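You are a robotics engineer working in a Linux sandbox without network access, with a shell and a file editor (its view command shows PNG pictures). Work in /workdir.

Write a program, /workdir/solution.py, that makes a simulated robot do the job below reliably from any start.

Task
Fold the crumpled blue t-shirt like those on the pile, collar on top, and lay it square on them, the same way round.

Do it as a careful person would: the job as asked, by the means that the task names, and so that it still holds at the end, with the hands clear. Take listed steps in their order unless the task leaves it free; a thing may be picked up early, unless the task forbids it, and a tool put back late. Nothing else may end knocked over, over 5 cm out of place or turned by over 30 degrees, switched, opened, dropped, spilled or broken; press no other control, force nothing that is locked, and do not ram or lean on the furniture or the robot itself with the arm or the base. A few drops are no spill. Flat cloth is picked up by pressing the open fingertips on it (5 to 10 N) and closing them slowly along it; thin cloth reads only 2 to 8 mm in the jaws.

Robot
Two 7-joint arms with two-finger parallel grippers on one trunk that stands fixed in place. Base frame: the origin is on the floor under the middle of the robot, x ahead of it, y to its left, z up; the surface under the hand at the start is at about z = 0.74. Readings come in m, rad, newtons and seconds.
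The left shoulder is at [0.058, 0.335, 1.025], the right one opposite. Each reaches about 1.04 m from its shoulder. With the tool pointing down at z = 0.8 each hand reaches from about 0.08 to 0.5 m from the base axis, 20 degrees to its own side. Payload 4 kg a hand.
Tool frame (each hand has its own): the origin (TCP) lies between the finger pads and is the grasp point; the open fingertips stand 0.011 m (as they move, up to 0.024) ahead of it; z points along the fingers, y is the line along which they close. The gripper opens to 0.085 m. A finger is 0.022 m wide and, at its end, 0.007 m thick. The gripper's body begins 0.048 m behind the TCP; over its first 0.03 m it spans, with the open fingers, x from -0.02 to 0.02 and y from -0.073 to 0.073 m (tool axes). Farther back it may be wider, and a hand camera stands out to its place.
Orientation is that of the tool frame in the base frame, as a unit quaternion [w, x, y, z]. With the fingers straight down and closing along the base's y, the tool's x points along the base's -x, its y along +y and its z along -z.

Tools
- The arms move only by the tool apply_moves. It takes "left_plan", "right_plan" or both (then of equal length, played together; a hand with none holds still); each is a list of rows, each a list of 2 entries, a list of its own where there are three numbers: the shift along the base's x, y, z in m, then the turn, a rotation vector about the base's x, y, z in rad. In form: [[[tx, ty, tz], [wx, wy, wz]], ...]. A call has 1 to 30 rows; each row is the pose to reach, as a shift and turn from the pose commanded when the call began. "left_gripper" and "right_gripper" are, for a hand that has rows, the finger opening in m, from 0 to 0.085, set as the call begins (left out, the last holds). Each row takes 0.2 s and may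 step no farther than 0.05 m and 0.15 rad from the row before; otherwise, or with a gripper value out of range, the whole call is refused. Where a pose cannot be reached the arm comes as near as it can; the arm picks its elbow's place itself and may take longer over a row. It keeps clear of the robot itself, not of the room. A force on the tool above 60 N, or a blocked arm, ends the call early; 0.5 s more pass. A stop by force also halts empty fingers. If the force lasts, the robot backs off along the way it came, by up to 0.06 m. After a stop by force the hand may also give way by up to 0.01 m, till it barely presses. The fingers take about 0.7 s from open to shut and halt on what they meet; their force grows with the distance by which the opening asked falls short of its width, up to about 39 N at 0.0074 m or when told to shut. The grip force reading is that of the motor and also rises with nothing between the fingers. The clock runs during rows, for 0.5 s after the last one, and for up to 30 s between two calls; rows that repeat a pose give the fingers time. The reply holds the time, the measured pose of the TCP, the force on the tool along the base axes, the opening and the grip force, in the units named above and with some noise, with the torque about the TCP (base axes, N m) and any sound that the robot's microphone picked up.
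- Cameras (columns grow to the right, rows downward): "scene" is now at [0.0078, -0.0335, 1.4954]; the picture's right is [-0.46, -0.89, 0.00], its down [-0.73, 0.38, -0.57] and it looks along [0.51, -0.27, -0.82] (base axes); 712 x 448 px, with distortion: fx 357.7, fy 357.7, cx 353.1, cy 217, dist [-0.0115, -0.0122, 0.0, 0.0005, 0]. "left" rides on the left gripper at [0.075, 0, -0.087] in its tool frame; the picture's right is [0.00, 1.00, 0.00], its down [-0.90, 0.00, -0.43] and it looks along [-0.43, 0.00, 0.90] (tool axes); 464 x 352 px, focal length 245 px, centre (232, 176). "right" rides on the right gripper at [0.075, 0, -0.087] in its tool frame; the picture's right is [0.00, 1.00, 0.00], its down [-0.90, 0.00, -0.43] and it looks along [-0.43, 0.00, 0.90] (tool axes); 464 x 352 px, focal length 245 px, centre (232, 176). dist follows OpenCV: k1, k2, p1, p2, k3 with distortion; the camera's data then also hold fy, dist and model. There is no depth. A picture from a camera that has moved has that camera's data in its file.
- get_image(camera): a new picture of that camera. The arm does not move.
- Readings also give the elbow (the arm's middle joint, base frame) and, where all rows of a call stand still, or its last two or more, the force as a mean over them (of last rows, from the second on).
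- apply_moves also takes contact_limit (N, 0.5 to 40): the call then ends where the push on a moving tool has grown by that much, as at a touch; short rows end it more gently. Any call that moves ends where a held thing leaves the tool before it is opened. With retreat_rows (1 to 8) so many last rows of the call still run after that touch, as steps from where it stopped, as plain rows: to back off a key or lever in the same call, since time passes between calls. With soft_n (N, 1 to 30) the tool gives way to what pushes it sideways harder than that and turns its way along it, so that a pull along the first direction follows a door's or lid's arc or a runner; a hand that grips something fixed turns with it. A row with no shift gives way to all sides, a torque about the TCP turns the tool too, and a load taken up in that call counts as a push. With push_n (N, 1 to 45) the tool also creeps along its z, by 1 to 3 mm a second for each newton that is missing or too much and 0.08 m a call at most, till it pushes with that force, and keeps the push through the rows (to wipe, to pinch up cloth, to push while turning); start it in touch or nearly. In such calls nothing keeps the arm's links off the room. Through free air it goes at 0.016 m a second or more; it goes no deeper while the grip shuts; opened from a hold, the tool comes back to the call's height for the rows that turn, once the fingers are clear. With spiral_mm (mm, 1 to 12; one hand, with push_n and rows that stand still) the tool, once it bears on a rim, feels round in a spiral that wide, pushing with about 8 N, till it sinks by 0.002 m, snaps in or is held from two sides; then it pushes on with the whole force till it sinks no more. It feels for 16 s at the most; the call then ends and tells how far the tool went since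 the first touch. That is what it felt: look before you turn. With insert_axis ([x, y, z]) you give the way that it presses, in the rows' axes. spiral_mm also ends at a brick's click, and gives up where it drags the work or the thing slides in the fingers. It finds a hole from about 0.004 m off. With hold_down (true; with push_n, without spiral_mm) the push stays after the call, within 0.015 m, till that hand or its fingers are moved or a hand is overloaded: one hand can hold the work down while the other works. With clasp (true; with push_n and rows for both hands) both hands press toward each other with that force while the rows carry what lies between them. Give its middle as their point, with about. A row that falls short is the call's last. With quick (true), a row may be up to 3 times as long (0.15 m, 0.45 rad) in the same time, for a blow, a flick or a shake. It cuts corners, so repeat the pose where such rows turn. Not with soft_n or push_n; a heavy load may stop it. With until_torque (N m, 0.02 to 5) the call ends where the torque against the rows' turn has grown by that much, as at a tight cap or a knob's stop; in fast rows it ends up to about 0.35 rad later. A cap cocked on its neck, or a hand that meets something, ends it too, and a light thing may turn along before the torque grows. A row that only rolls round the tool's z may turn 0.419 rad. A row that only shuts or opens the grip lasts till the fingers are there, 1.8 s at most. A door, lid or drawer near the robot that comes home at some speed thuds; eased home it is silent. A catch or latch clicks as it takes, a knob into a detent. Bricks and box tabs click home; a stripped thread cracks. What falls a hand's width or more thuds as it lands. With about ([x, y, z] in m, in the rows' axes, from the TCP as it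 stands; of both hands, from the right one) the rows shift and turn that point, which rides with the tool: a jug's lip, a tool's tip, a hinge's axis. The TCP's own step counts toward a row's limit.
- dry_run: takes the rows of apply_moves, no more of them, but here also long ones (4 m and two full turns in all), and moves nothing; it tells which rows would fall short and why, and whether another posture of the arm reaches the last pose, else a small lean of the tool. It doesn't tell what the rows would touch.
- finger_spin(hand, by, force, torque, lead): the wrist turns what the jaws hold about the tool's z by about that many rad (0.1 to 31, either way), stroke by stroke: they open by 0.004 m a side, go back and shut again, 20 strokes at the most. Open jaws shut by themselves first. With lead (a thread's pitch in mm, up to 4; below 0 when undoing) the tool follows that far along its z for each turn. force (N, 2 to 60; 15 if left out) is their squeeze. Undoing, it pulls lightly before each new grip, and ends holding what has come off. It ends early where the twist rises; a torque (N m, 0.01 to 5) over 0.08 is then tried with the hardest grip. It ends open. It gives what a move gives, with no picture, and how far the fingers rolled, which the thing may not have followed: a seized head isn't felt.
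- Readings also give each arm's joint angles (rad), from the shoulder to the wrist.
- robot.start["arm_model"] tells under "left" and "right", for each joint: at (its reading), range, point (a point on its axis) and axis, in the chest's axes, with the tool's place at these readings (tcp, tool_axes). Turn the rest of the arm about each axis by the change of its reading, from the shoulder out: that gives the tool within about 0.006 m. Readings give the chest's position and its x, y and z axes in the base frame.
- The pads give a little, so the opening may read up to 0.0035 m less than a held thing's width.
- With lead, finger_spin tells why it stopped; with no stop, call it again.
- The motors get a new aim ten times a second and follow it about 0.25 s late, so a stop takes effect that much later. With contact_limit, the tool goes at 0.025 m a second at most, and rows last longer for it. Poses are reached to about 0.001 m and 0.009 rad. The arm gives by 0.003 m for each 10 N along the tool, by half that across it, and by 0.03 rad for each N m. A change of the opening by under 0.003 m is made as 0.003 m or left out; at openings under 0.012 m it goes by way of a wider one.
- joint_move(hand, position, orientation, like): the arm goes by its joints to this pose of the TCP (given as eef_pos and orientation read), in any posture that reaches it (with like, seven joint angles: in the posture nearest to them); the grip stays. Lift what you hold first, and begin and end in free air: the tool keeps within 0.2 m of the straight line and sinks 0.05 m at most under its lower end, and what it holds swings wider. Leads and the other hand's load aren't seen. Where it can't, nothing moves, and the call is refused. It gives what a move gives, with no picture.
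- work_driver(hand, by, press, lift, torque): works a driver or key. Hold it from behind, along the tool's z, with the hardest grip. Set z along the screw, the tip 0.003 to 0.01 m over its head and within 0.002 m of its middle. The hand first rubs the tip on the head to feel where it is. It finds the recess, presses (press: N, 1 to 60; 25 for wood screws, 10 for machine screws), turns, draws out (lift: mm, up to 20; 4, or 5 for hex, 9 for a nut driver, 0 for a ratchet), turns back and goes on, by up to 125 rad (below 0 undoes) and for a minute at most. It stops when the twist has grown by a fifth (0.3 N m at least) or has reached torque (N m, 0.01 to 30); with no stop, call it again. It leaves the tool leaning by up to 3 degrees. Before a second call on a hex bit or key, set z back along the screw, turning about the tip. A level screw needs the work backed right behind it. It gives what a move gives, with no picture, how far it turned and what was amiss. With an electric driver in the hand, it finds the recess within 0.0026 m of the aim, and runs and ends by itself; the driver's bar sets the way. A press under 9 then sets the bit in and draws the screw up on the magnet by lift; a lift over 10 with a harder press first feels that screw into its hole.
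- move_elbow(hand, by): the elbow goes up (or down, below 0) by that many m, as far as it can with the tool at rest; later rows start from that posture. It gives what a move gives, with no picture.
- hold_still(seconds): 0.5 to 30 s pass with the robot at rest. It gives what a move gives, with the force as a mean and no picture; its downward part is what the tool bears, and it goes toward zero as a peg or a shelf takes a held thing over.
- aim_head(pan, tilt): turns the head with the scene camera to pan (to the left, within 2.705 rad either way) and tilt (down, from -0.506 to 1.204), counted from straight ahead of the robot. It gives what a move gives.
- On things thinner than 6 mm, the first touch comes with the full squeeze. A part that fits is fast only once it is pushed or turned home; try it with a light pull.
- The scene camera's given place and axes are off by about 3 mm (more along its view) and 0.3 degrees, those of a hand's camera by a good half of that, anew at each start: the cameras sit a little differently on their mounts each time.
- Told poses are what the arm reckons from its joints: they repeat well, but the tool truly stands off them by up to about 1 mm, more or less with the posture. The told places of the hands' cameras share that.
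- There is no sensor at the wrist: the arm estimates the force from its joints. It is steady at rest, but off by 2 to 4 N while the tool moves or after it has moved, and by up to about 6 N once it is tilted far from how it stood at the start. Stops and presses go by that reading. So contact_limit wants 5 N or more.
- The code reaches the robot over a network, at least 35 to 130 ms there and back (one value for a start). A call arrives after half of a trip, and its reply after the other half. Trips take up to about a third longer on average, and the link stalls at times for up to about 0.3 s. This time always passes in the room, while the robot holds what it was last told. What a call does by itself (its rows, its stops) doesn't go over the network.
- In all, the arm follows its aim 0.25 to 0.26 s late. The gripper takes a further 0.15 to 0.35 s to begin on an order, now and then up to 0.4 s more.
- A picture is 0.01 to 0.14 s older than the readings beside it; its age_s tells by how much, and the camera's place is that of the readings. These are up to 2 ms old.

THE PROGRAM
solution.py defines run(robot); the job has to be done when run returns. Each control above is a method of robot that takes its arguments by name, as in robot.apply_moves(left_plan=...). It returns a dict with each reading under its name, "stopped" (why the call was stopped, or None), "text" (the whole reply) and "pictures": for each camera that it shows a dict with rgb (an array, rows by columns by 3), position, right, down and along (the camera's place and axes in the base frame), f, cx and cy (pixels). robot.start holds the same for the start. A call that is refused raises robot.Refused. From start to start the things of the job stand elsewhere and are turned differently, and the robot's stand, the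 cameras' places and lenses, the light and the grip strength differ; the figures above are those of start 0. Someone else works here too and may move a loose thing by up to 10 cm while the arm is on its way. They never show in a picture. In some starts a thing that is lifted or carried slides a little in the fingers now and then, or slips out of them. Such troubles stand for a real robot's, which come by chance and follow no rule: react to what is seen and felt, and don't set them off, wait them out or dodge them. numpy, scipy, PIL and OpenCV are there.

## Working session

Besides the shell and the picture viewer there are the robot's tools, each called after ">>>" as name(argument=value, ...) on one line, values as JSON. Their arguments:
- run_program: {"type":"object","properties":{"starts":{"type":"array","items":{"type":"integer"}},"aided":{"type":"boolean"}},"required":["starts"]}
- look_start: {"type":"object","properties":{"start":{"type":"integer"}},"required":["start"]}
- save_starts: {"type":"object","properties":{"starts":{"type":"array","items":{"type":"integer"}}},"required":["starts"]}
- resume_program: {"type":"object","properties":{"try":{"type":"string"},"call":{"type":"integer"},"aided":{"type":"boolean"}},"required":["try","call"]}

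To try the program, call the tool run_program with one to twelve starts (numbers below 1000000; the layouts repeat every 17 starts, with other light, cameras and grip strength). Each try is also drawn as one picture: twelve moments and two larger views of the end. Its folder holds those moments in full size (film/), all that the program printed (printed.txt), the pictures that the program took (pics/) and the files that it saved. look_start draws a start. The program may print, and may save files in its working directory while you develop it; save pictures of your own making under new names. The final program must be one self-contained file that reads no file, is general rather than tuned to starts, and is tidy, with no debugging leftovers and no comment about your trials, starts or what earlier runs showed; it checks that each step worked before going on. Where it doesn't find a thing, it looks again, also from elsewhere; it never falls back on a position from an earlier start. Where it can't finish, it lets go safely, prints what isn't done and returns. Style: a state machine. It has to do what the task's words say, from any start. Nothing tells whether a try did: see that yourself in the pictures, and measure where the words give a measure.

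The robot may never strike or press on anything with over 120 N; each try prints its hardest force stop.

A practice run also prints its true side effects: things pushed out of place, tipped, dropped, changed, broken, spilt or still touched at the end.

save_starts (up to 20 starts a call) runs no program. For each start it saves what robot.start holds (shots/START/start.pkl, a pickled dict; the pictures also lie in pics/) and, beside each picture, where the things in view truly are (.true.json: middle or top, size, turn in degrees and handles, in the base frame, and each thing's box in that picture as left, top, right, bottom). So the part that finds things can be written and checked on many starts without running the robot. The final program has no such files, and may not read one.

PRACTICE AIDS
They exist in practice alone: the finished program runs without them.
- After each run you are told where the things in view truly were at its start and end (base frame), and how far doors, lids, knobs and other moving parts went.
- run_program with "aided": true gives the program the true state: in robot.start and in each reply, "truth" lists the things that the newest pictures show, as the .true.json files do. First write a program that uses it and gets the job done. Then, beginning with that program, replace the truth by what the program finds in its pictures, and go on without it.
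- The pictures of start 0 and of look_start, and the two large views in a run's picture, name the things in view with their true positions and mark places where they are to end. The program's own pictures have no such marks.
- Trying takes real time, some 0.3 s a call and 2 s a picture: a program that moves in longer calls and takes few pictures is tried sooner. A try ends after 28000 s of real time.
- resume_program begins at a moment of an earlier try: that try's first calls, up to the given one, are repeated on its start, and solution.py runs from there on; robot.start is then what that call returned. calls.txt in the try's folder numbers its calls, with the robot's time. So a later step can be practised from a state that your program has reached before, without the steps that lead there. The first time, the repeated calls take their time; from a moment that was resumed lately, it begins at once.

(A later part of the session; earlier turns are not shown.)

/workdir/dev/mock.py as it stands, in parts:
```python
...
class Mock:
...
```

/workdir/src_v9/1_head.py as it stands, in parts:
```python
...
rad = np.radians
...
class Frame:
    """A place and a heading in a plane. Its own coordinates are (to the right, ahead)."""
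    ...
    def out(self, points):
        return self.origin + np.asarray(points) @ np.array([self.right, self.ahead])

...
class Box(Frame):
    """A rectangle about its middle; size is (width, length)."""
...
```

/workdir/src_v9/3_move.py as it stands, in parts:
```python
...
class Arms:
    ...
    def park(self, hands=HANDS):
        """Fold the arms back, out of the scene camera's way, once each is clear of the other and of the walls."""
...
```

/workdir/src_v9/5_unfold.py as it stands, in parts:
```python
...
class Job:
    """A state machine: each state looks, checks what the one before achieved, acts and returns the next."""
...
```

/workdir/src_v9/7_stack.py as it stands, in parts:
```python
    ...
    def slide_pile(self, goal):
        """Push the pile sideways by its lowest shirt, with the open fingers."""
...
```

>>> run_program(starts=[106,117,118,119,120,121,122,123,124,125,126,127])

```text
start 106: the program ran to its end; ended at 231 s after 109 calls; force stops 0; side effects: none; picture: runs/021_start106/film.png
truly, at the start (base frame, m): blue work t-shirt middle [0.536, -0.217, 0.782], its own corners (two of the hem, then the upper outer ends) [[0.472, -0.269, 0.741], [0.566, -0.243, 0.799], [0.496, -0.335, 0.741], [0.503, -0.205, 0.741]], the middle of its top edge [0.552, -0.301, 0.742], 14% lying open; folded blue t-shirt middle [0.616, -0.595, 0.769], turned -84.0 degrees; folded blue t-shirt middle [0.621, -0.597, 0.749], turned -87.0 degrees
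truly, at the end (base frame, m): blue work t-shirt middle [0.601, -0.599, 0.79], its own corners (two of the hem, then the upper outer ends) [[0.746, -0.525, 0.781], [0.737, -0.625, 0.781], [0.641, -0.538, 0.78], [0.672, -0.627, 0.789]], the middle of its top edge [0.787, -0.597, 0.781], 30% lying open

start 117: the program ran to its end; ended at 796 s after 417 calls; force stops 0; side effects: none; picture: runs/021_start117/film.png
truly, at the start (base frame, m): blue work t-shirt middle [0.596, 0.064, 0.782], its own corners (two of the hem, then the upper outer ends) [[0.54, 0.003, 0.741], [0.629, 0.043, 0.799], [0.574, -0.059, 0.741], [0.561, 0.071, 0.741]], the middle of its top edge [0.624, -0.017, 0.742], 14% lying open
truly, at the end (base frame, m): blue work t-shirt middle [0.603, -0.397, 0.79], its own corners (two of the hem, then the upper outer ends) [[0.736, -0.356, 0.781], [0.727, -0.447, 0.783], [0.668, -0.346, 0.78], [0.681, -0.436, 0.785]], the middle of its top edge [0.79, -0.4, 0.781], 30% lying open
check_stack: the shirt does not lie smooth

start 118: the program ran to its end; ended at 452 s after 208 calls; force stops 0; side effects: none; picture: runs/021_start118/film.png
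truly, at the start (base frame, m): blue work t-shirt middle [0.336, -0.244, 0.782], its own corners (two of the hem, then the upper outer ends) [[0.266, -0.289, 0.741], [0.363, -0.273, 0.799], [0.283, -0.358, 0.741], [0.304, -0.229, 0.741]], the middle of its top edge [0.342, -0.33, 0.742], 14% lying open; folded blue t-shirt middle [0.475, -0.558, 0.769], turned -100.0 degrees; folded blue t-shirt middle [0.477, -0.567, 0.749], turned -102.0 degrees
truly, at the end (base frame, m): blue work t-shirt middle [0.447, -0.56, 0.789], its own corners (two of the hem, then the upper outer ends) [[0.583, -0.555, 0.781], [0.56, -0.635, 0.782], [0.514, -0.519, 0.78], [0.51, -0.618, 0.787]], the middle of its top edge [0.635, -0.601, 0.781], 31% lying open
take_waist: the hem does not lie on the table

start 119: the program ran to its end; ended at 232 s after 110 calls; force stops 0; side effects: none; picture: runs/021_start119/film.png
truly, at the start (base frame, m): blue work t-shirt middle [0.508, -0.066, 0.782], its own corners (two of the hem, then the upper outer ends) [[0.439, -0.111, 0.741], [0.535, -0.095, 0.799], [0.455, -0.18, 0.741], [0.476, -0.05, 0.741]], the middle of its top edge [0.515, -0.151, 0.742], 14% lying open; folded blue t-shirt middle [0.577, -0.415, 0.769], turned -79.0 degrees; folded blue t-shirt middle [0.581, -0.414, 0.749], turned -82.0 degrees
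truly, at the end (base frame, m): blue work t-shirt middle [0.568, -0.421, 0.789], its own corners (two of the hem, then the upper outer ends) [[0.7, -0.357, 0.781], [0.723, -0.453, 0.781], [0.61, -0.368, 0.78], [0.636, -0.45, 0.787]], the middle of its top edge [0.743, -0.387, 0.783], 29% lying open

start 120: the program ran to its end; ended at 233 s after 115 calls; force stops 0; side effects: none; picture: runs/021_start120/film.png
truly, at the start (base frame, m): blue work t-shirt middle [0.431, -0.024, 0.782], its own corners (two of the hem, then the upper outer ends) [[0.358, -0.064, 0.741], [0.455, -0.055, 0.799], [0.369, -0.134, 0.741], [0.4, -0.006, 0.741]], the middle of its top edge [0.431, -0.11, 0.742], 14% lying open; folded blue t-shirt middle [0.459, -0.383, 0.769], turned -86.0 degrees; folded blue t-shirt middle [0.464, -0.387, 0.749], turned -89.0 degrees
truly, at the end (base frame, m): blue work t-shirt middle [0.437, -0.395, 0.79], its own corners (two of the hem, then the upper outer ends) [[0.571, -0.356, 0.781], [0.572, -0.445, 0.781], [0.474, -0.339, 0.78], [0.52, -0.429, 0.785]], the middle of its top edge [0.624, -0.393, 0.781], 30% lying open

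start 121: the program ran to its end; ended at 310 s after 152 calls; force stops 0; side effects: none; picture: runs/021_start121/film.png
truly, at the start (base frame, m): blue work t-shirt middle [0.401, 0.097, 0.782], its own corners (two of the hem, then the upper outer ends) [[0.319, 0.085, 0.741], [0.414, 0.06, 0.799], [0.306, 0.015, 0.741], [0.378, 0.125, 0.741]], the middle of its top edge [0.372, 0.017, 0.742], 14% lying open; folded blue t-shirt middle [0.448, -0.233, 0.769], turned -100.0 degrees; folded blue t-shirt middle [0.451, -0.242, 0.749], turned -102.0 degrees
truly, at the end (base frame, m): blue work t-shirt middle [0.426, -0.242, 0.79], its own corners (two of the hem, then the upper outer ends) [[0.574, -0.241, 0.781], [0.559, -0.305, 0.781], [0.486, -0.189, 0.78], [0.481, -0.305, 0.789]], the middle of its top edge [0.601, -0.285, 0.781], 29% lying open

start 122: the program ran to its end; ended at 1200 s after 556 calls; force stops 0; side effects: shirt pile was pushed out of place; picture: runs/021_start122/film.png
truly, at the start (base frame, m): blue work t-shirt middle [0.56, -0.129, 0.782], its own corners (two of the hem, then the upper outer ends) [[0.512, -0.197, 0.741], [0.596, -0.146, 0.799], [0.553, -0.255, 0.741], [0.525, -0.127, 0.741]], the middle of its top edge [0.598, -0.206, 0.742], 14% lying open; folded blue t-shirt middle [0.731, -0.449, 0.769], turned -93.0 degrees; folded blue t-shirt middle [0.736, -0.461, 0.749], turned -96.0 degrees
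truly, at the end (base frame, m): blue work t-shirt middle [0.727, -0.292, 0.793], its own corners (two of the hem, then the upper outer ends) [[0.863, -0.287, 0.781], [0.832, -0.329, 0.784], [0.791, -0.224, 0.78], [0.813, -0.32, 0.802]], the middle of its top edge [0.903, -0.339, 0.781], 28% lying open; folded blue t-shirt middle [0.743, -0.298, 0.769], turned -99.0 degrees; folded blue t-shirt middle [0.748, -0.316, 0.749], turned -98.0 degrees
take_crease: the waist fold is out of place
check_stack: the shirt does not lie square on the pile
return_pile: row 1 steps farther than a row can; nothing moved
return_pile: row 1 steps farther than a row can; nothing moved
return_pile: row 1 steps farther than a row can; nothing moved
return_pile: row 1 steps farther than a row can; nothing moved
return_pile: row 1 steps farther than a row can; nothing moved
return_pile: row 1 steps farther than a row can; nothing moved
return_pile: row 1 steps farther than a row can; nothing moved
return_pile: row 1 steps farther than a row can; nothing moved
return_pile: row 1 steps farther than a row can; nothing moved
return_pile: row 1 steps farther than a row can; nothing moved
return_pile: row 1 steps farther than a row can; nothing moved
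return_pile: row 1 steps farther than a row can; nothing moved
return_pile: row 1 steps farther than a row can; nothing moved
return_pile: row 1 steps farther than a row can; nothing moved
return_pile: row 1 steps farther than a row can; nothing moved
return_pile: row 1 steps farther than a row can; nothing moved
return_pile: row 1 steps farther than a row can; nothing moved
return_pile: row 1 steps farther than a row can; nothing moved
return_pile: row 1 steps farther than a row can; nothing moved
Not done: the pile is not back in its place.

start 123: the program ran to its end; ended at 234 s after 108 calls; force stops 0; side effects: none; picture: runs/021_start123/film.png
truly, at the start (base frame, m): blue work t-shirt middle [0.536, -0.217, 0.782], its own corners (two of the hem, then the upper outer ends) [[0.472, -0.269, 0.741], [0.566, -0.243, 0.799], [0.496, -0.335, 0.741], [0.503, -0.205, 0.741]], the middle of its top edge [0.552, -0.301, 0.742], 14% lying open; folded blue t-shirt middle [0.616, -0.595, 0.769], turned -84.0 degrees; folded blue t-shirt middle [0.621, -0.597, 0.749], turned -87.0 degrees
truly, at the end (base frame, m): blue work t-shirt middle [0.601, -0.605, 0.79], its own corners (two of the hem, then the upper outer ends) [[0.739, -0.531, 0.781], [0.726, -0.619, 0.781], [0.64, -0.537, 0.78], [0.659, -0.621, 0.791]], the middle of its top edge [0.79, -0.603, 0.781], 29% lying open

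start 124: the program ran to its end; ended at 247 s after 105 calls; force stops 0; side effects: none; picture: runs/021_start124/film.png
truly, at the start (base frame, m): blue work t-shirt middle [0.458, -0.447, 0.782], its own corners (two of the hem, then the upper outer ends) [[0.375, -0.456, 0.741], [0.469, -0.485, 0.799], [0.359, -0.525, 0.741], [0.436, -0.419, 0.741]], the middle of its top edge [0.425, -0.526, 0.742], 14% lying open; folded blue t-shirt middle [0.494, -0.84, 0.769], turned -88.0 degrees; folded blue t-shirt middle [0.5, -0.847, 0.749], turned -91.0 degrees
truly, at the end (base frame, m): blue work t-shirt middle [0.474, -0.85, 0.79], its own corners (two of the hem, then the upper outer ends) [[0.598, -0.814, 0.789], [0.61, -0.896, 0.781], [0.52, -0.79, 0.78], [0.523, -0.87, 0.796]], the middle of its top edge [0.666, -0.853, 0.781], 30% lying open

start 125: the program ran to its end; ended at 301 s after 154 calls; force stops 0; side effects: none; picture: runs/021_start125/film.png
truly, at the start (base frame, m): blue work t-shirt middle [0.393, 0.118, 0.782], its own corners (two of the hem, then the upper outer ends) [[0.314, 0.094, 0.741], [0.41, 0.082, 0.799], [0.31, 0.024, 0.741], [0.367, 0.141, 0.741]], the middle of its top edge [0.375, 0.034, 0.742], 14% lying open; folded blue t-shirt middle [0.495, -0.314, 0.769], turned -91.0 degrees; folded blue t-shirt middle [0.5, -0.324, 0.749], turned -93.0 degrees
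truly, at the end (base frame, m): blue work t-shirt middle [0.477, -0.324, 0.79], its own corners (two of the hem, then the upper outer ends) [[0.616, -0.27, 0.784], [0.603, -0.381, 0.784], [0.554, -0.277, 0.78], [0.515, -0.377, 0.793]], the middle of its top edge [0.667, -0.317, 0.781], 30% lying open
spread: stopped in row 20 (right hand): the held thing left the tool; the commanded pose is now the measured one

start 126: the program ran to its end; ended at 338 s after 170 calls; force stops 0; side effects: none; picture: runs/021_start126/film.png
truly, at the start (base frame, m): blue work t-shirt middle [0.561, -0.313, 0.782], its own corners (two of the hem, then the upper outer ends) [[0.494, -0.362, 0.741], [0.589, -0.34, 0.799], [0.514, -0.43, 0.741], [0.528, -0.299, 0.741]], the middle of its top edge [0.572, -0.398, 0.742], 14% lying open; folded blue t-shirt middle [0.606, -0.66, 0.769], turned -91.0 degrees; folded blue t-shirt middle [0.612, -0.67, 0.749], turned -94.0 degrees
truly, at the end (base frame, m): blue work t-shirt middle [0.583, -0.664, 0.79], its own corners (two of the hem, then the upper outer ends) [[0.723, -0.595, 0.781], [0.709, -0.706, 0.781], [0.637, -0.612, 0.78], [0.661, -0.697, 0.787]], the middle of its top edge [0.771, -0.68, 0.781], 30% lying open
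take_waist: the hem does not lie on the table

start 127: the program ran to its end; ended at 247 s after 117 calls; force stops 0; side effects: none; picture: runs/021_start127/film.png
truly, at the start (base frame, m): blue work t-shirt middle [0.493, -0.332, 0.782], its own corners (two of the hem, then the upper outer ends) [[0.416, -0.364, 0.741], [0.514, -0.366, 0.799], [0.421, -0.435, 0.741], [0.464, -0.312, 0.741]], the middle of its top edge [0.484, -0.418, 0.742], 14% lying open; folded blue t-shirt middle [0.559, -0.724, 0.769], turned -96.0 degrees; folded blue t-shirt middle [0.563, -0.737, 0.749], turned -99.0 degrees
truly, at the end (base frame, m): blue work t-shirt middle [0.523, -0.732, 0.79], its own corners (two of the hem, then the upper outer ends) [[0.679, -0.683, 0.781], [0.641, -0.754, 0.781], [0.576, -0.671, 0.78], [0.595, -0.786, 0.789]], the middle of its top edge [0.707, -0.771, 0.781], 29% lying open
```

```bash
cd /workdir; timeout 40 python dev/judge.py 021; tail -n 32 runs/021_start122/calls.txt | cut -c1-200; grep -n "def move" -A75 src/3_move.py | grep -v '#dbg$' | cut -c1-150 | head -130
```

```text
start106 left -154 -147 -146 | right  145  146  147 | near -178 -169 -165 | far 187 | width 294 len 356 | ext [-154.  147.] skew 0.4 0.1
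start117 left -153 -141 -137 | right  145  149  150 | near -171 -169 -166 | far 195 | width 290 len 364 | ext [-153.  150.] skew -1.2 -0.5
start118 left -146 -141 -140 | right  145  148  151 | near -175 -169 -167 | far 195 | width 291 len 364 | ext [-146.  151.] skew -0.9 0.2
start119 left -150 -145 -140 | right  148  149  150 | near -172 -170 -164 | far 197 | width 294 len 368 | ext [-150.  150.] skew 0.4 -0.1
start120 left -152 -148 -146 | right  142  146  147 | near -182 -174 -167 | far 186 | width 293 len 360 | ext [-153.  147.] skew 0.1 -1.1
start121 left -149 -142 -139 | right  135  137  137 | near -169 -167 -162 | far 185 | width 278 len 352 | ext [-149.  137.] skew 1.1 -0.1
start122 left -151 -141 -139 | right  131  134  142 | near -174 -168 -156 | far 192 | width 278 len 360 | ext [-151.  142.] skew -2.6 -1.9
start123 left -151 -145 -142 | right  141  142  144 | near -176 -168 -163 | far 187 | width 288 len 355 | ext [-151.  144.] skew 1.3 -0.1
start124 left -154 -144 -141 | right  141  147  149 | near -175 -171 -165 | far 191 | width 291 len 362 | ext [-154.  149.] skew 1.9 -1.4
start125 left -147 -141 -136 | right  142  145  147 | near -171 -169 -166 | far 198 | width 286 len 368 | ext [-150.  147.] skew 0.6 -0.4
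start126 left -154 -148 -146 | right  148  151  152 | near -184 -174 -170 | far 188 | width 299 len 362 | ext [-156.  152.] skew 0.8 0.4
start127 left -143 -140 -138 | right  137  142  143 | near -183 -173 -166 | far 184 | width 282 len 357 | ext [-144.  143.] skew 0.1 -0.8
505 1081.5 s joint_move
506 1084.7 s apply_moves
507 1088.9 s joint_move
508 1092.5 s apply_moves
509 1096.8 s joint_move
510 1100.2 s apply_moves
511 1104.5 s joint_move
512 1108.2 s apply_moves
513 1112.5 s joint_move
514 1115.8 s apply_moves
515 1120.1 s joint_move
516 1123.8 s apply_moves
517 1128.1 s joint_move
518 1131.4 s apply_moves
519 1135.7 s joint_move
520 1139.2 s apply_moves
521 1143.5 s joint_move
522 1146.6 s apply_moves
523 1150.9 s joint_move
524 1154.1 s apply_moves
525 1158.4 s joint_move
526 1161.6 s apply_moves
527 1165.8 s joint_move
528 1169.2 s apply_moves
529 1173.5 s joint_move
530 1176.8 s apply_moves
531 1181.1 s joint_move
532 1184.7 s apply_moves
533 1189.0 s joint_move
534 1192.4 s apply_moves
535 1196.7 s joint_move
536 1200.2 s apply_moves
181:    def move(self, paths, speed=GENTLE, opening=None, steady=False):
182-        """Take the hands together through their lists of poses; the opening is for those that are empty.
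183-
184-        A steady move is averaged over one swing of the hanging shirt, so that it starts none;
185-        other fast moves ease in and out.
186-        """
187-        legs = max(map(len, paths.values()))
188-        times = np.linspace(0, legs, 10 * legs + 1)
189-        effort, tracks = np.full(10 * legs, 1e-6), {}
190-        for hand, path in paths.items():
191-            stops = [np.r_[self.tips(hand), self.pose[hand][YAW:]]] + path + path[-1:] * (legs - len(path))
192-            poses = interp1d(range(legs + 1), stops, axis=0)(times)
193-            turns = Rotation.concatenate([self.rotation(hand)] + [self.attitude(hand, pose) for pose in poses[1:]])
194-            places = tool_places(poses, turns)
195-            effort = np.maximum.reduce([effort, np.linalg.norm(np.diff(places, axis=0), axis=1),
196-                                        0.3 * (turns[1:] * turns[:-1].inv()).magnitude()])
197-            tracks[hand], self.pose[hand] = (places, turns), path[-1]
198-        progress = np.r_[0, np.cumsum(effort)]
199-        count, span = int(np.ceil(progress[-1] / (0.2 * speed))), SWING_ROWS if steady else 1
200-        if steady:
201-            count = min(count, 31 - span)
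202-        rows = np.linspace(0, progress[-1], count + 1)
203-        quick = rows[1] > 0.2 * GENTLE
204-        if quick and not steady:
205-            rows = np.r_[0, averaged(rows, 3)].clip(0, progress[-1])
206-        self.play({hand: (averaged(interp1d(progress, places, axis=0)(rows), span),
207-                          Slerp(progress, turns)(averaged(rows, span).clip(0, progress[-1])))
208-                   for hand, (places, turns) in tracks.items()}, quick, opening, steady)
209-        if self.miss(paths) > 0.005:
211-            self.call("hold_still", seconds=0.5)
212-        if self.miss(paths) > 0.04:
213-            raise Setback("a hand fell short of its aim")
214-
215-    def rise(self, hands, by):
216-        """Move the hands straight up or down as they stand."""
217-        steps = np.linspace(0, [0, 0, by], int(abs(by) / 0.04) + 2)[1:]
218-        self.play({hand: (self.now[hand + "_eef_pos"] + steps, Rotation.concatenate([self.rotation(hand)] * len(steps)))
219-                   for hand in hands}, quick=False, opening=None, unbroken=True)
220-
221-    def miss(self, hands):
222-        return max(np.linalg.norm(self.tips(hand) - self.pose[hand][:3]) for hand in hands)
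223-
224-    def play(self, tracks, quick, opening, unbroken):
225-        """Run the rows, pausing wherever an elbow would swing out to raise it again."""
226-        done, count = 0, len(next(iter(tracks.values()))[0])
227-        while done < count:
228-            end = min(count, done + 30)
229-            for hand, (places, turns) in tracks.items():
230-                if self.tidy_rows(hand, places[done:end], turns[done:end]) < end - done:
231-                    self.raise_elbow(hand)
232-                    if not unbroken:
233-                        end = min(end, done + max(3, self.tidy_rows(hand, places[done:end], turns[done:end])))
234-            part, done = slice(done, end), end
235-            plans = {"quick": True} if quick else {}
236-            for hand, (places, turns) in tracks.items():
237-                shift, turn = places[part] - self.now[hand + "_eef_pos"], turns[part] * self.rotation(hand).inv()
238-                plans[hand + "_plan"] = np.stack([shift, turn.as_rotvec()], 1).tolist()
239-                if opening is not None and hand not in self.holding:
240-                    plans[hand + "_gripper"] = opening
241-            stopped = self.call("apply_moves", **plans)["stopped"]
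242-            if self.lost() or stopped:
243-                raise Setback(stopped or "the cloth slipped out of the fingers")
244-
245-    def tidy_rows(self, hand, places, turns):
246-        """For how many rows the elbow stays up and off the wall if the joints move as little as they can."""
247-        angles = np.array(self.now[hand + "_joint angles"])
248-        for row, (place, turn) in enumerate(zip(places, turns)):
249-            for _ in range(3):
250-                joints, axes, tool, attitude_now = self.joints(hand, angles)
251-                effect = np.r_[np.cross(axes, tool - joints).T, 0.3 * axes.T]
252-                error = np.r_[place - tool, 0.3 * (turn * attitude_now.inv()).as_rotvec()]
253-                angles = angles + effect.T @ np.linalg.solve(effect @ effect.T + 4e-4 * np.eye(6), error)
254-            if swivel(joints) > rad(12 if joints[3, 1] < self.wall + 0.19 else 35) or abs(angles[2]) > 1.2:
255-                return row
256-        return len(places)
```

View /tmp/s.png

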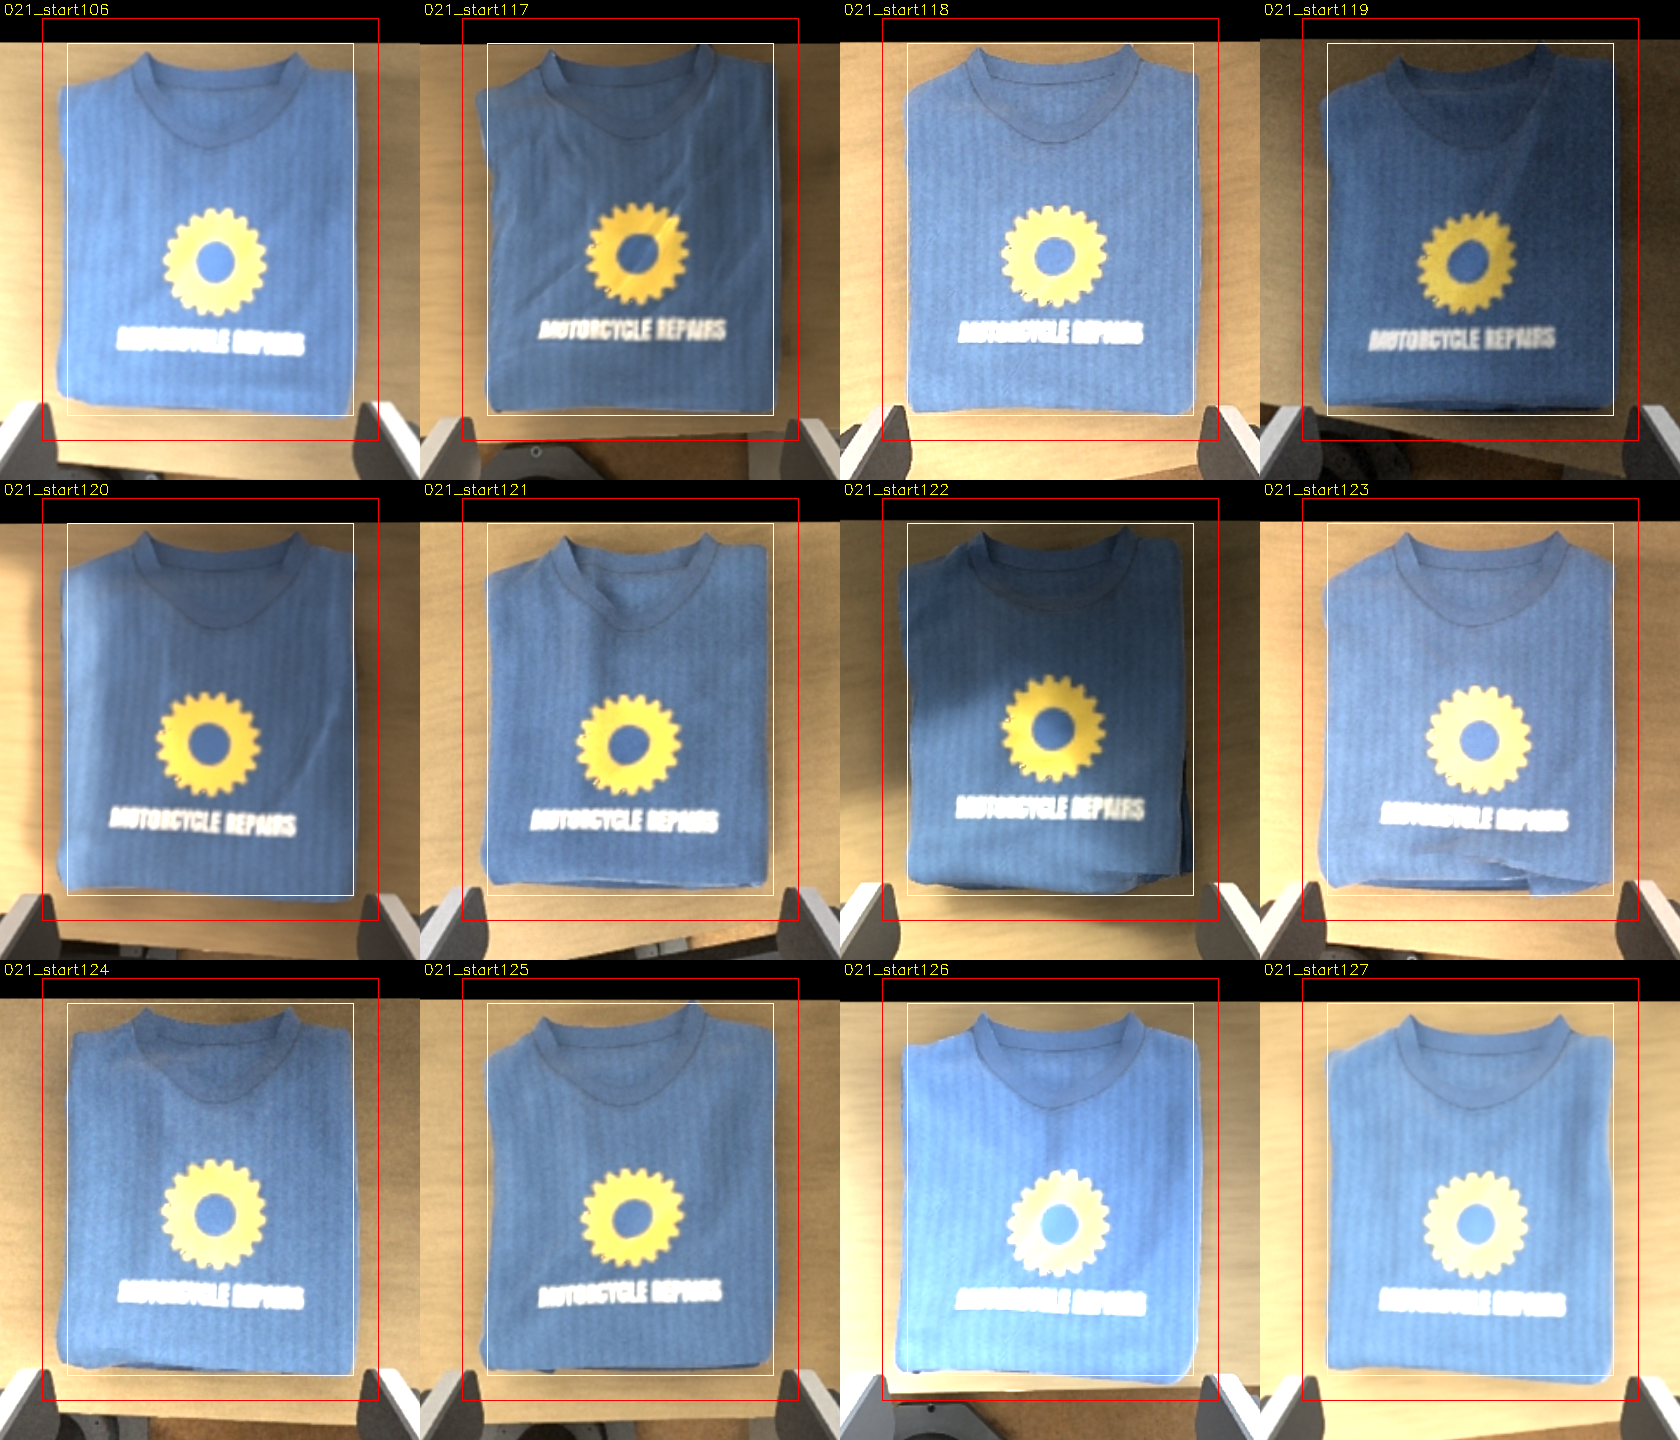

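```bash
cd /workdir && cut -c1-230 dev/mock.py | sed -n '1,75p;92,130p'; grep -n "def within_reach" -B12 -A10 src/3_move.py | cut -c1-150; grep -n "^GENTLE\|^REACH\|BRISK =" src/*.py; grep -n "def at(" -A16 src/3_move.py | cut -c1-150
```

```text
"""Kinematic mock with an ideal drawn cloth: checks code paths, reach, walls and arm-arm clearance."""
import sys, os; sys.path.insert(0,'/workdir/dev'); D='/tmp/mock'+os.environ.get('M',''); os.makedirs(D,exist_ok=True); os.chdir(D)
from util import start as load_start
from kin import Arm
exec(compile(open('/workdir/solution.py').read(),'/workdir/solution.py','exec'))
TABLES=[(.344,.546),(.194,.594),(.2,.711),(.398,.495),(.359,.354),(.254,.15),(.251,.651),(.392,.252),(.302,.207),(.239,.198),(.398,.294),(.302,.309),(.242,.561),(.392,.3),(.338,.351),(.401,.6),(.191,.396)]
class Mock:
    class Refused(Exception): pass
    def __init__(s,i):
        s.start=load_start(i); s.x0,s.yl=TABLES[i]; s.pile=Box(PILES[i],rad([11,4,-10,-3,6,2,0,-1,-7,0,3,0,-2,0,0,-2,-10][i]),(0.28,0.345))
        s.A={h:Arm(s.start,h) for h in HANDS}; s.q={h:s.A[h].q0 for h in HANDS}; s.w={h:0.085 for h in HANDS}; s.t=0; s.head=(0,0.93); s.worst={}; s.hist=[]; s.film=[]; s.done=set(); s.pulls=0
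    def note(s,kind,v,info):
        k=(G['state'],kind)
        if v>s.worst.get(k,(0,))[0]: s.worst[k]=(round(float(v),3),G['n']+1,info)
    def rep(s):
        r=dict(s.start); r['time_s']=round(s.t,1); r['stopped']=None
        for h in HANDS:
            p,R,P,_=s.A[h].fk(s.q[h]); r[h+'_eef_pos']=p.round(4).tolist(); r[h+'_orientation']=Rotation.from_matrix(R).as_quat(scalar_first=True); r[h+'_joint angles']=s.q[h]; r[h+'_width']=s.w[h]; r[h+'_elbow']=P[3]
        return r
    def balls(s,h):
        p,R,P,_=s.A[h].fk(s.q[h]); T=lambda *v:p+R@v; g=s.w[h]/2
        L=[(P[1],P[3],.047),(P[3],P[5],.045),(P[5],T(0,0,-.09),.042),(T(.075,-.03,-.105),T(.075,.03,-.105),.022)]+[(T(0,k*(g+.012),-.06),T(0,k*g,.01),.018) for k in(1,-1)]
        return np.vstack([np.c_[np.linspace(a,b,12),np.full(12,r)] for a,b,r in L])
    def check(s):
        if G['state'] in V.get('film',()): s.film.append((G['n']+1,[s.balls(h) for h in HANDS]))
        a,b=B=[s.balls(h) for h in HANDS]; d=np.linalg.norm(a[:,None,:3]-b[None,:,:3],axis=2)-a[:,None,3]-b[None,:,3]
        s.note('ARMS<5cm',0.05-d.min(),[int(k)//12 for k in np.unravel_index(d.argmin(),d.shape)])
        for h,x in zip(HANDS,B):
            s.note('WALL<5cm',(s.yl-1.22+0.05+x[:,3]-x[:,1]).max(),x[(x[:,1]-x[:,3]).argmin()].round(2)); s.note('BACK',(x[:,0]+x[:,3]-s.x0-0.69).max(),h)
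            lo,hi=np.array([-1,-3,1.10]),np.array([s.x0+.35,s.yl-1.15,1.16]); s.note('SILL<5cm',(0.05+x[:,3]-np.linalg.norm(x[:,:3]-x[:,:3].clip(lo,hi),axis=1)).max(),h)
            m=x[12:48]; s.note('LOW',(0.79+m[:,3]-m[:,2]).max(),h); s.note('HEAD',(0.13+x[:,3]-np.linalg.norm(x[:,:3]-[0,0,1.48],axis=1)).max(),h)
    def joint_move(s,hand,like,**k):
        for q in np.linspace(s.q[hand],like,8): s.q[hand]=q; s.check()
        s.t+=3.6; return s.rep()
    def move_elbow(s,hand,by):
        A=s.A[hand]; q=s.q[hand]; p,R,P,ax=A.fk(q); s.hist.append(G['state'][:6]+hand[0])
        for _ in range(80):
            _,_,P,ax=A.fk(q); n=np.linalg.svd(np.r_[np.cross(ax,p-P).T,ax.T])[2][-1]
            c=max((A.ik(q+k*0.05*n,p,R)[0] for k in(1,-1)),key=lambda c:A.fk(c)[2][3,2])
            if A.fk(c)[2][3,2]<=P[3,2]: break
            q=c
        s.q[hand]=q; s.t+=1.5; return s.rep()
    def aim_head(s,pan,tilt): s.head=(pan,tilt); return s.rep()
    def hold_still(s,seconds): s.t+=seconds; return s.rep()
    def apply_moves(s,**k):
        H=[h for h in HANDS if h+'_plan' in k]; base={h:s.A[h].fk(s.q[h])[:2] for h in H}; n=len(k[H[0]+'_plan']); assert n<=30; m=3 if k.get('quick') else 1
        for h in H:
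            if h+'_gripper' in k: s.t+=2.5*(n==1); s.w[h]=max(k[h+'_gripper'],0.005)
            P=np.array([[[0]*3]*2]+k[h+'_plan']); R=Rotation.from_rotvec(P[:,1])
            if not(np.linalg.norm(np.diff(P[:,0],axis=0),axis=1).max()<0.05*m and (R[1:]*R[:-1].inv()).magnitude().max()<0.15*m): raise s.Refused('step')
        for i in range(n):
            for h in H:
                t,w=k[h+'_plan'][i]; p=base[h][0]+t; q,e=s.A[h].ik(s.q[h],p,Rotation.from_rotvec(w).as_matrix()@base[h][1])
                s.note('ERR',e-0.003,(h,p.round(2),q.round(2))); s.note('FAST',abs(q-s.q[h]).max()-0.9,(h,p.round(2),q.round(2))); s.q[h]=q
                if V.get('trace')==(G['state'],h): P=s.A[h].fk(q)[2]; print(G['n']+1,p.round(2),q.round(2),'elbow',P[3].round(2),'wrist',P[5].round(2),round(np.degrees(swivel(P))))
            if G['state'] in('fetch_pile','return_pile'):
                p=s.A['right'].fk(s.q['right'])[0]; u=s.pile.into(p[:2])[0]
                if p[2]<0.775 and abs(u)<0.16: s.pile.origin[1]+=np.sign(u)*(0.16-abs(u))
            s.check(); [s.note('WOUND',abs(s.q[h][::2]).max()-2.9,(h,s.q[h].round(2))) for h in H]
        s.t+=n*0.2+0.6
        f=V.get('fail')
        if f and G['state']==f[0] and not s.done:
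            s.pulls+=1
            if s.pulls==f[1]:
                s.done.add(1)
                for h in f[2:]: s.w[h]=0
                return dict(s.rep(),stopped='injected')
        return s.rep()
    def get_image(s,camera):
        c=dict(s.start['pictures'][camera]); job=G['job']; st=G['state']
        if camera=='scene':
            R=Rotation.from_euler('ZY',s.head).as_matrix(); c.update(position=np.array([0.02,-0.03,1.495]),along=R[:,0],right=-R[:,1],down=-R[:,2])
        else:
            p,R,_,_=s.A[camera].fk(s.q[camera]); c.update(position=p+R@[.075,0,-.087],right=R[:,1],down=R@unit([-.9,0,-.43]),along=R@unit([-.43,0,.9]))
        im=np.full(c['rgb'].shape,(110,105,100),np.uint8); blue=(60,80,115)
        if V.get('pics'): cv2.imwrite(f"m{G['n']+1:03d}.png",np.where(job.arms.silhouette(c)[...,None],im//2+120,im)[...,::-1])
        c['rgb']=im; r=s.rep(); r['pictures']={camera:c}; return r
G['mock']=True; V.update(eval(sys.argv[1]))
for i in map(int,sys.argv[2:]):
    if os.path.exists('log.txt'): os.remove('log.txt')
    G.update(n=0,setbacks=0); m=Mock(i); run(m); print('START',i,'time',round(m.t),'last',G['state'],*m.hist)
    for k,v in m.worst.items():
        if v[0]>0.006: print('    ',*k,*v)
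    if m.film:
        from util import sheet
        ims=[]
        for n,B in [m.film[k] for k in np.linspace(0,len(m.film)-1,24).astype(int)]:
            im=np.full((250,300,3),255,np.uint8); px=lambda p:(int(120-p[1]*190),int(220-p[0]*190))
            cv2.polylines(im,[np.array([px(c) for c in m.pile.corners()])],True,(0,160,0))
            for k,b in sorted([(k,b) for k in(0,1) for b in B[k]],key=lambda x:x[1][2]):
                g=int(np.clip((b[2]-.74)*280,0,235)); cv2.circle(im,px(b),int(b[3]*190),[(255,g,g),(g,g,255)][k],-1)
            cv2.putText(im,f'{n} z{B[0][-1,2]-.74:.2f}',(3,12),0,.45,0); ims.append(im)
        cv2.imwrite('/tmp/s.png',sheet(ims,6))
99-                finger = (0.025, -0.07), (gap + 0.015, -0.04), (gap + 0.01, -0.03), (gap + 0.007, 0.019 - gap / 4)
100-                root, knuckle, pad, tip = self.on_hand(hand, [[0, side * y, z] for y, z in finger])
101-                limbs += [(root, knuckle, 0.024), (pad, tip, 0.014)]
102-            for a, b, radius in limbs:
103-                for centre in np.linspace(a, b, 12):
104-                    draw_ball(mask, camera, centre, radius)
105-        return mask > 0
106-
107-    def farthest(self, hand, y, reach):
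108-        """How far ahead a hand can still work near the table at this y."""
109-        return self.shoulder[hand][0] + np.sqrt(max(reach ** 2 - (y - self.shoulder[hand][1]) ** 2, 0))
110-
111:    def within_reach(self, hand, place):
112-        out = place - self.shoulder[hand][:2]
113-        return self.shoulder[hand][:2] + min(np.linalg.norm(out), REACH) * unit(out)
114-
115-    def outward(self, hand, place):
116-        return heading(place[:2] - self.shoulder[hand][:2])
117-
118-    def at(self, hand, place, height, yaw=None, bearing=None, lean=0.0):
119-        outward = self.outward(hand, place)
120-        bearing = outward if bearing is None else bearing
121-        yaw = np.clip(bearing if yaw is None else yaw, outward - WRIST_TURN, outward + WRIST_TURN)
src/3_move.py:5:REACH = 1.02                            # from the shoulder, measured level
src/3_move.py:10:GENTLE, BRISK = 0.2, 0.4                # m/s
118:    def at(self, hand, place, height, yaw=None, bearing=None, lean=0.0):
119-        outward = self.outward(hand, place)
120-        bearing = outward if bearing is None else bearing
121-        yaw = np.clip(bearing if yaw is None else yaw, outward - WRIST_TURN, outward + WRIST_TURN)
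122-        return np.r_[place, height, yaw, bearing, lean]
123-
124-    def lean(self, hand, pose):
125-        """The lean nearest to the one asked at which the arm is neither overstretched nor cramped."""
126-        tips = pose[:3] + [0, 0, TABLE] - self.shoulder[hand]
127-        fingers = np.c_[np.outer(np.sin(LEANS), direction(pose[BEARING])), -np.cos(LEANS)]
128-        wrist = tips - HAND_LENGTH * fingers
129-        reach = np.linalg.norm(wrist, axis=1)
130-        out = wrist / reach[:, None]
131-        up = [0, 0, 1] - out * out[:, 2:]
132-        up /= np.linalg.norm(up, axis=1, keepdims=True) + 1e-9
133-        bend = np.arccos(np.clip((reach ** 2 + FOREARM ** 2 - UPPER_ARM ** 2) / (2 * reach * FOREARM), -1, 1))
134-        forearm = out * np.cos(bend)[:, None] - up * np.sin(bend)[:, None]
```

View /workdir/runs/021_start122/film.png

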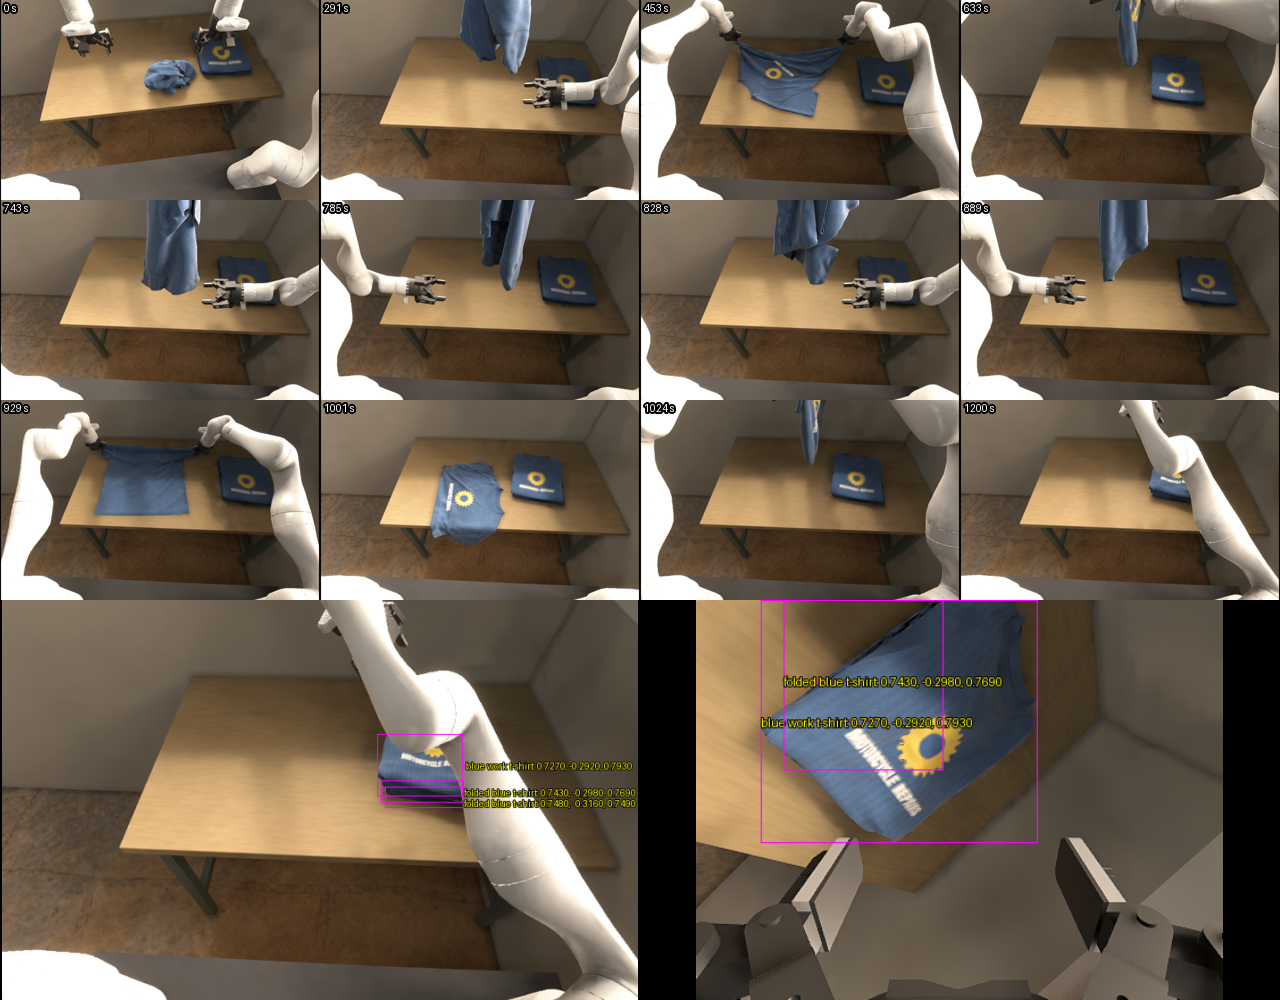

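```bash
cd /workdir && sed -n 135,180p src/3_move.py | cut -c1-150; sed -n 257,285p src/3_move.py | cut -c1-150; cat > dev/t_push.py <<'E'
import sys
src=open('/workdir/dev/mock.py').read().split("G['mock']=True")[0]
exec(src)
G={'n':0,'state':'x'}; V={}
Mock.check=lambda s:None
old=Mock.apply_moves
def am(s,**k):
    try: r=old(s,**k); s.trace.append(f"{len(k['right_plan'])}"); return r
    except s.Refused:
        t,w=k['right_plan'][0]; s.trace.append(f"REFUSED n{len(k['right_plan'])} q{k.get('quick')} {np.linalg.norm(t):.3f} {np.linalg.norm(w):.3f}"); raise
Mock.apply_moves=am
class Done(Exception): pass
def stop(*a): raise Done()
for x,y,a,gy in eval(sys.argv[1]):
    m=Mock(3); m.trace=[]; j=Job(m); j.arms.park(); b=j.bench; j.arms.wall=-0.705
    b.pile=Box([x,y],rad(a),(0.28,0.345)); b.home=Box([0.725,-0.449],rad(-3),(0.28,0.345)); b.badge=Frame(b.pile.out([0,-.03]),rad(a)); b.picture=stop
    try: j.slide_pile(np.array([0.725 if gy<y else x,gy]))
    except Done: res='ok'
    except Exception as e: res=repr(e)
    print(x,y,a,res,m.trace,m.hist,{k[1]:v[0] for k,v in m.worst.items()})
E
python dev/t_push.py "[(x,-0.295,a,-0.449) for x in (0.72,0.735,0.75,0.765,0.79) for a in (-3,-9,-13)]"
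```

```text
        straightness = (forearm * fingers).sum(1)
        longest = max(np.interp(pose[HEIGHT], [0.1, 0.35], [0.70, 0.65]), np.clip(0.70, *reach.min() + [0.012, 0.075]))
        shortest = np.clip(np.linalg.norm(tips + [0, 0, HAND_LENGTH]), 0.29, 0.38)
        strain = (np.maximum(reach - longest, 0) + np.maximum(shortest - reach, 0)
                  + 0.3 * np.maximum(np.cos(1.85) - straightness, 0) + np.maximum(straightness - np.cos(0.35), 0))
        return LEANS[np.argmin(100 * strain + np.abs(LEANS - pose[LEAN]))]

    def attitude(self, hand, pose):
        return Rotation.from_euler("ZYZ", [pose[BEARING], -self.lean(hand, pose), pose[YAW] - pose[BEARING]]) * UPRIGHT

    def standing(self, hand, pose, opening):
        """The pose raised so that its height is that of the fingertips' lowest corner."""
        slope = np.abs(self.attitude(hand, pose).as_matrix()[2])
        return shifted(pose, up=0.011 * slope[0] + (opening / 2 + 0.007) * slope[1])

    def astride(self, hand, height, place, ridge, either_way=True):
        """A pose with the fingertips level on either side of a line, as near to that heading as the reach allows."""
        outward = self.outward(hand, place)
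        off = wrap(ridge - outward / 2, np.pi) - outward / 2 if either_way else ridge - outward
        pose = self.at(hand, place, height, yaw=outward + off)
        if abs(self.lean(hand, pose)) < rad(1):
            return pose
        for turn in off + rad(sorted(range(-90, 91, 3), key=abs)):
            pose = self.at(hand, place, height, outward + turn, outward + wrap(turn, np.pi))
            wrist = place - self.attitude(hand, pose).apply([0, 0, HAND_LENGTH])[:2] - self.shoulder[hand][:2]
            if abs(self.lean(hand, pose)) < rad(30) and np.linalg.norm(wrist) < 0.702 and abs(turn) < WRIST_TURN:
                return pose
        return self.at(hand, place, height)

    def park(self, hands=HANDS):
        """Fold the arms back, out of the scene camera's way, once each is clear of the other and of the walls."""
        for hand in sorted(hands, key=lambda hand: self.tips(hand)[0]):
            (x, y, height), other = self.tips(hand), self.tips(OTHER[hand])
            out = [x, y] - self.shoulder[hand][:2]
            if other[0] > x + 0.2 and SIDE[hand] * (y - other[1]) < 0.15 and height < 0.3:
                place = np.array([min(x, 0.55), SIDE[hand] * max(SIDE[hand] * y + 0.25, 0.0)])
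                self.move({hand: [self.at(hand, place, height + 0.06, self.pose[hand][YAW], lean=rad(30))]}, BRISK)
            elif np.linalg.norm(out) > 0.68:
                place, height = self.shoulder[hand][:2] + 0.58 * unit(out), max(self.tips(hand)[2], 0.36)
                self.move({hand: [self.at(hand, place, height, self.pose[hand][YAW], lean=rad(30))]}, BRISK)
            place, turn = self.joints(hand, PARKED)[2:]
            if np.abs(np.subtract(self.now[hand + "_joint angles"], PARKED)).max() > 0.3:
                self.call("joint_move", hand=hand, position=place.tolist(),
                          orientation=np.roll(turn.as_quat(), 1).tolist(), like=PARKED)
            self.pose[hand] = np.r_[self.tips(hand), 0, 0, np.arccos(-turn.as_matrix()[2, 2])]


    def raise_elbow(self, hand):
        """Raise the elbow, unless the upper arm is so upright that this would wind up the shoulder."""
        if swivel(self.joints(hand)[0]) > rad(10) and abs(self.now[hand + "_joint angles"][1]) > 0.35:
            log('   swivel', hand, np.degrees(swivel(self.joints(hand)[0])))  #dbg
            with suppress(self.robot.Refused):
                self.call("move_elbow", hand=hand, by=0.15)
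            log('   swivel', hand, np.degrees(swivel(self.joints(hand)[0])), self.now[hand + "_joint angles"])  #dbg

    def grip(self, hands, opening, rows=1, **options):
        for hand in hands:
            options.update({hand + "_plan": np.zeros((rows, 2, 3)).tolist(), hand + "_gripper": opening})
        if self.call("apply_moves", **options)["stopped"]:
            self.call("apply_moves", **options)
        self.holding = self.holding - set(hands) if opening else self.holding | set(hands)

    def lost(self):
        """The hands that should hold cloth but have shut on nothing."""
        empty = {hand for hand in self.holding if self.now[hand + "_width"] < EMPTY}
        self.holding -= empty
        return empty

    def push(self, hand):
        return -self.rotation(hand).apply([0, 0, 1]) @ self.now[hand + "_force"]


Traceback (most recent call last):
  File "/workdir/dev/t_push.py", line 15, in <module>
    m=Mock(3); m.trace=[]; j=Job(m); j.arms.park(); b=j.bench; j.arms.wall=-0.705
  File "<string>", line 10, in __init__
NameError: name 'PILES' is not defined
```

```bash
cd /workdir && sed -i "s/^G={'n':0,'state':'x'}; V={}/G={'n':0,'state':'x'}; V={}; PILES={3:(0.73,-0.45)}/" dev/t_push.py && python dev/t_push.py "[(x,-0.295,a,-0.449) for x in (0.72,0.735,0.75,0.765,0.79) for a in (-3,-9,-13)]"
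```

```text
0.72 -0.295 -3 ok ['11', '7', '14', '6', '7'] ['xr'] {}
0.72 -0.295 -9 ok ['12', '3', '1', '14', '6', '7'] ['xr'] {}
0.72 -0.295 -13 ok ['13', '3', '1', '16', '6', '7'] ['xr'] {'ERR': 0.011}
0.735 -0.295 -3 ok ['15', '3', '14', '6', '7'] ['xr'] {}
0.735 -0.295 -9 ok ['14', '3', '1', '15', '6', '7'] ['xr'] {'ERR': 0.005}
0.735 -0.295 -13 ok ['14', '3', '1', '17', '6', '7'] ['xr'] {'ERR': 0.012}
0.75 -0.295 -3 ok ['16', '3', '16', '6', '7'] ['xr'] {'ERR': 0.008}
0.75 -0.295 -9 ok ['16', '3', '16', '6', '7'] ['xr'] {'ERR': 0.008}
0.75 -0.295 -13 ok ['16', '3', '18', '6', '7'] ['xr'] {'ERR': 0.024}
0.765 -0.295 -3 ok ['20', '3', '13', '6', '7'] ['xr'] {'ERR': 0.017}
0.765 -0.295 -9 ok ['17', '3', '16', '6', '7'] ['xr'] {'ERR': 0.01}
0.765 -0.295 -13 ok ['17', '3', '18', '6', '7'] ['xr'] {'ERR': 0.029}
0.79 -0.295 -3 ok ['21', '9', '3', '4', '6', '7'] ['xr'] {'ERR': 0.029}
0.79 -0.295 -9 ok ['15', '5', '16', '6', '7'] [] {'ERR': 0.024}
0.79 -0.295 -13 ok ['16', '5', '18', '6', '7'] [] {'ERR': 0.035}
```

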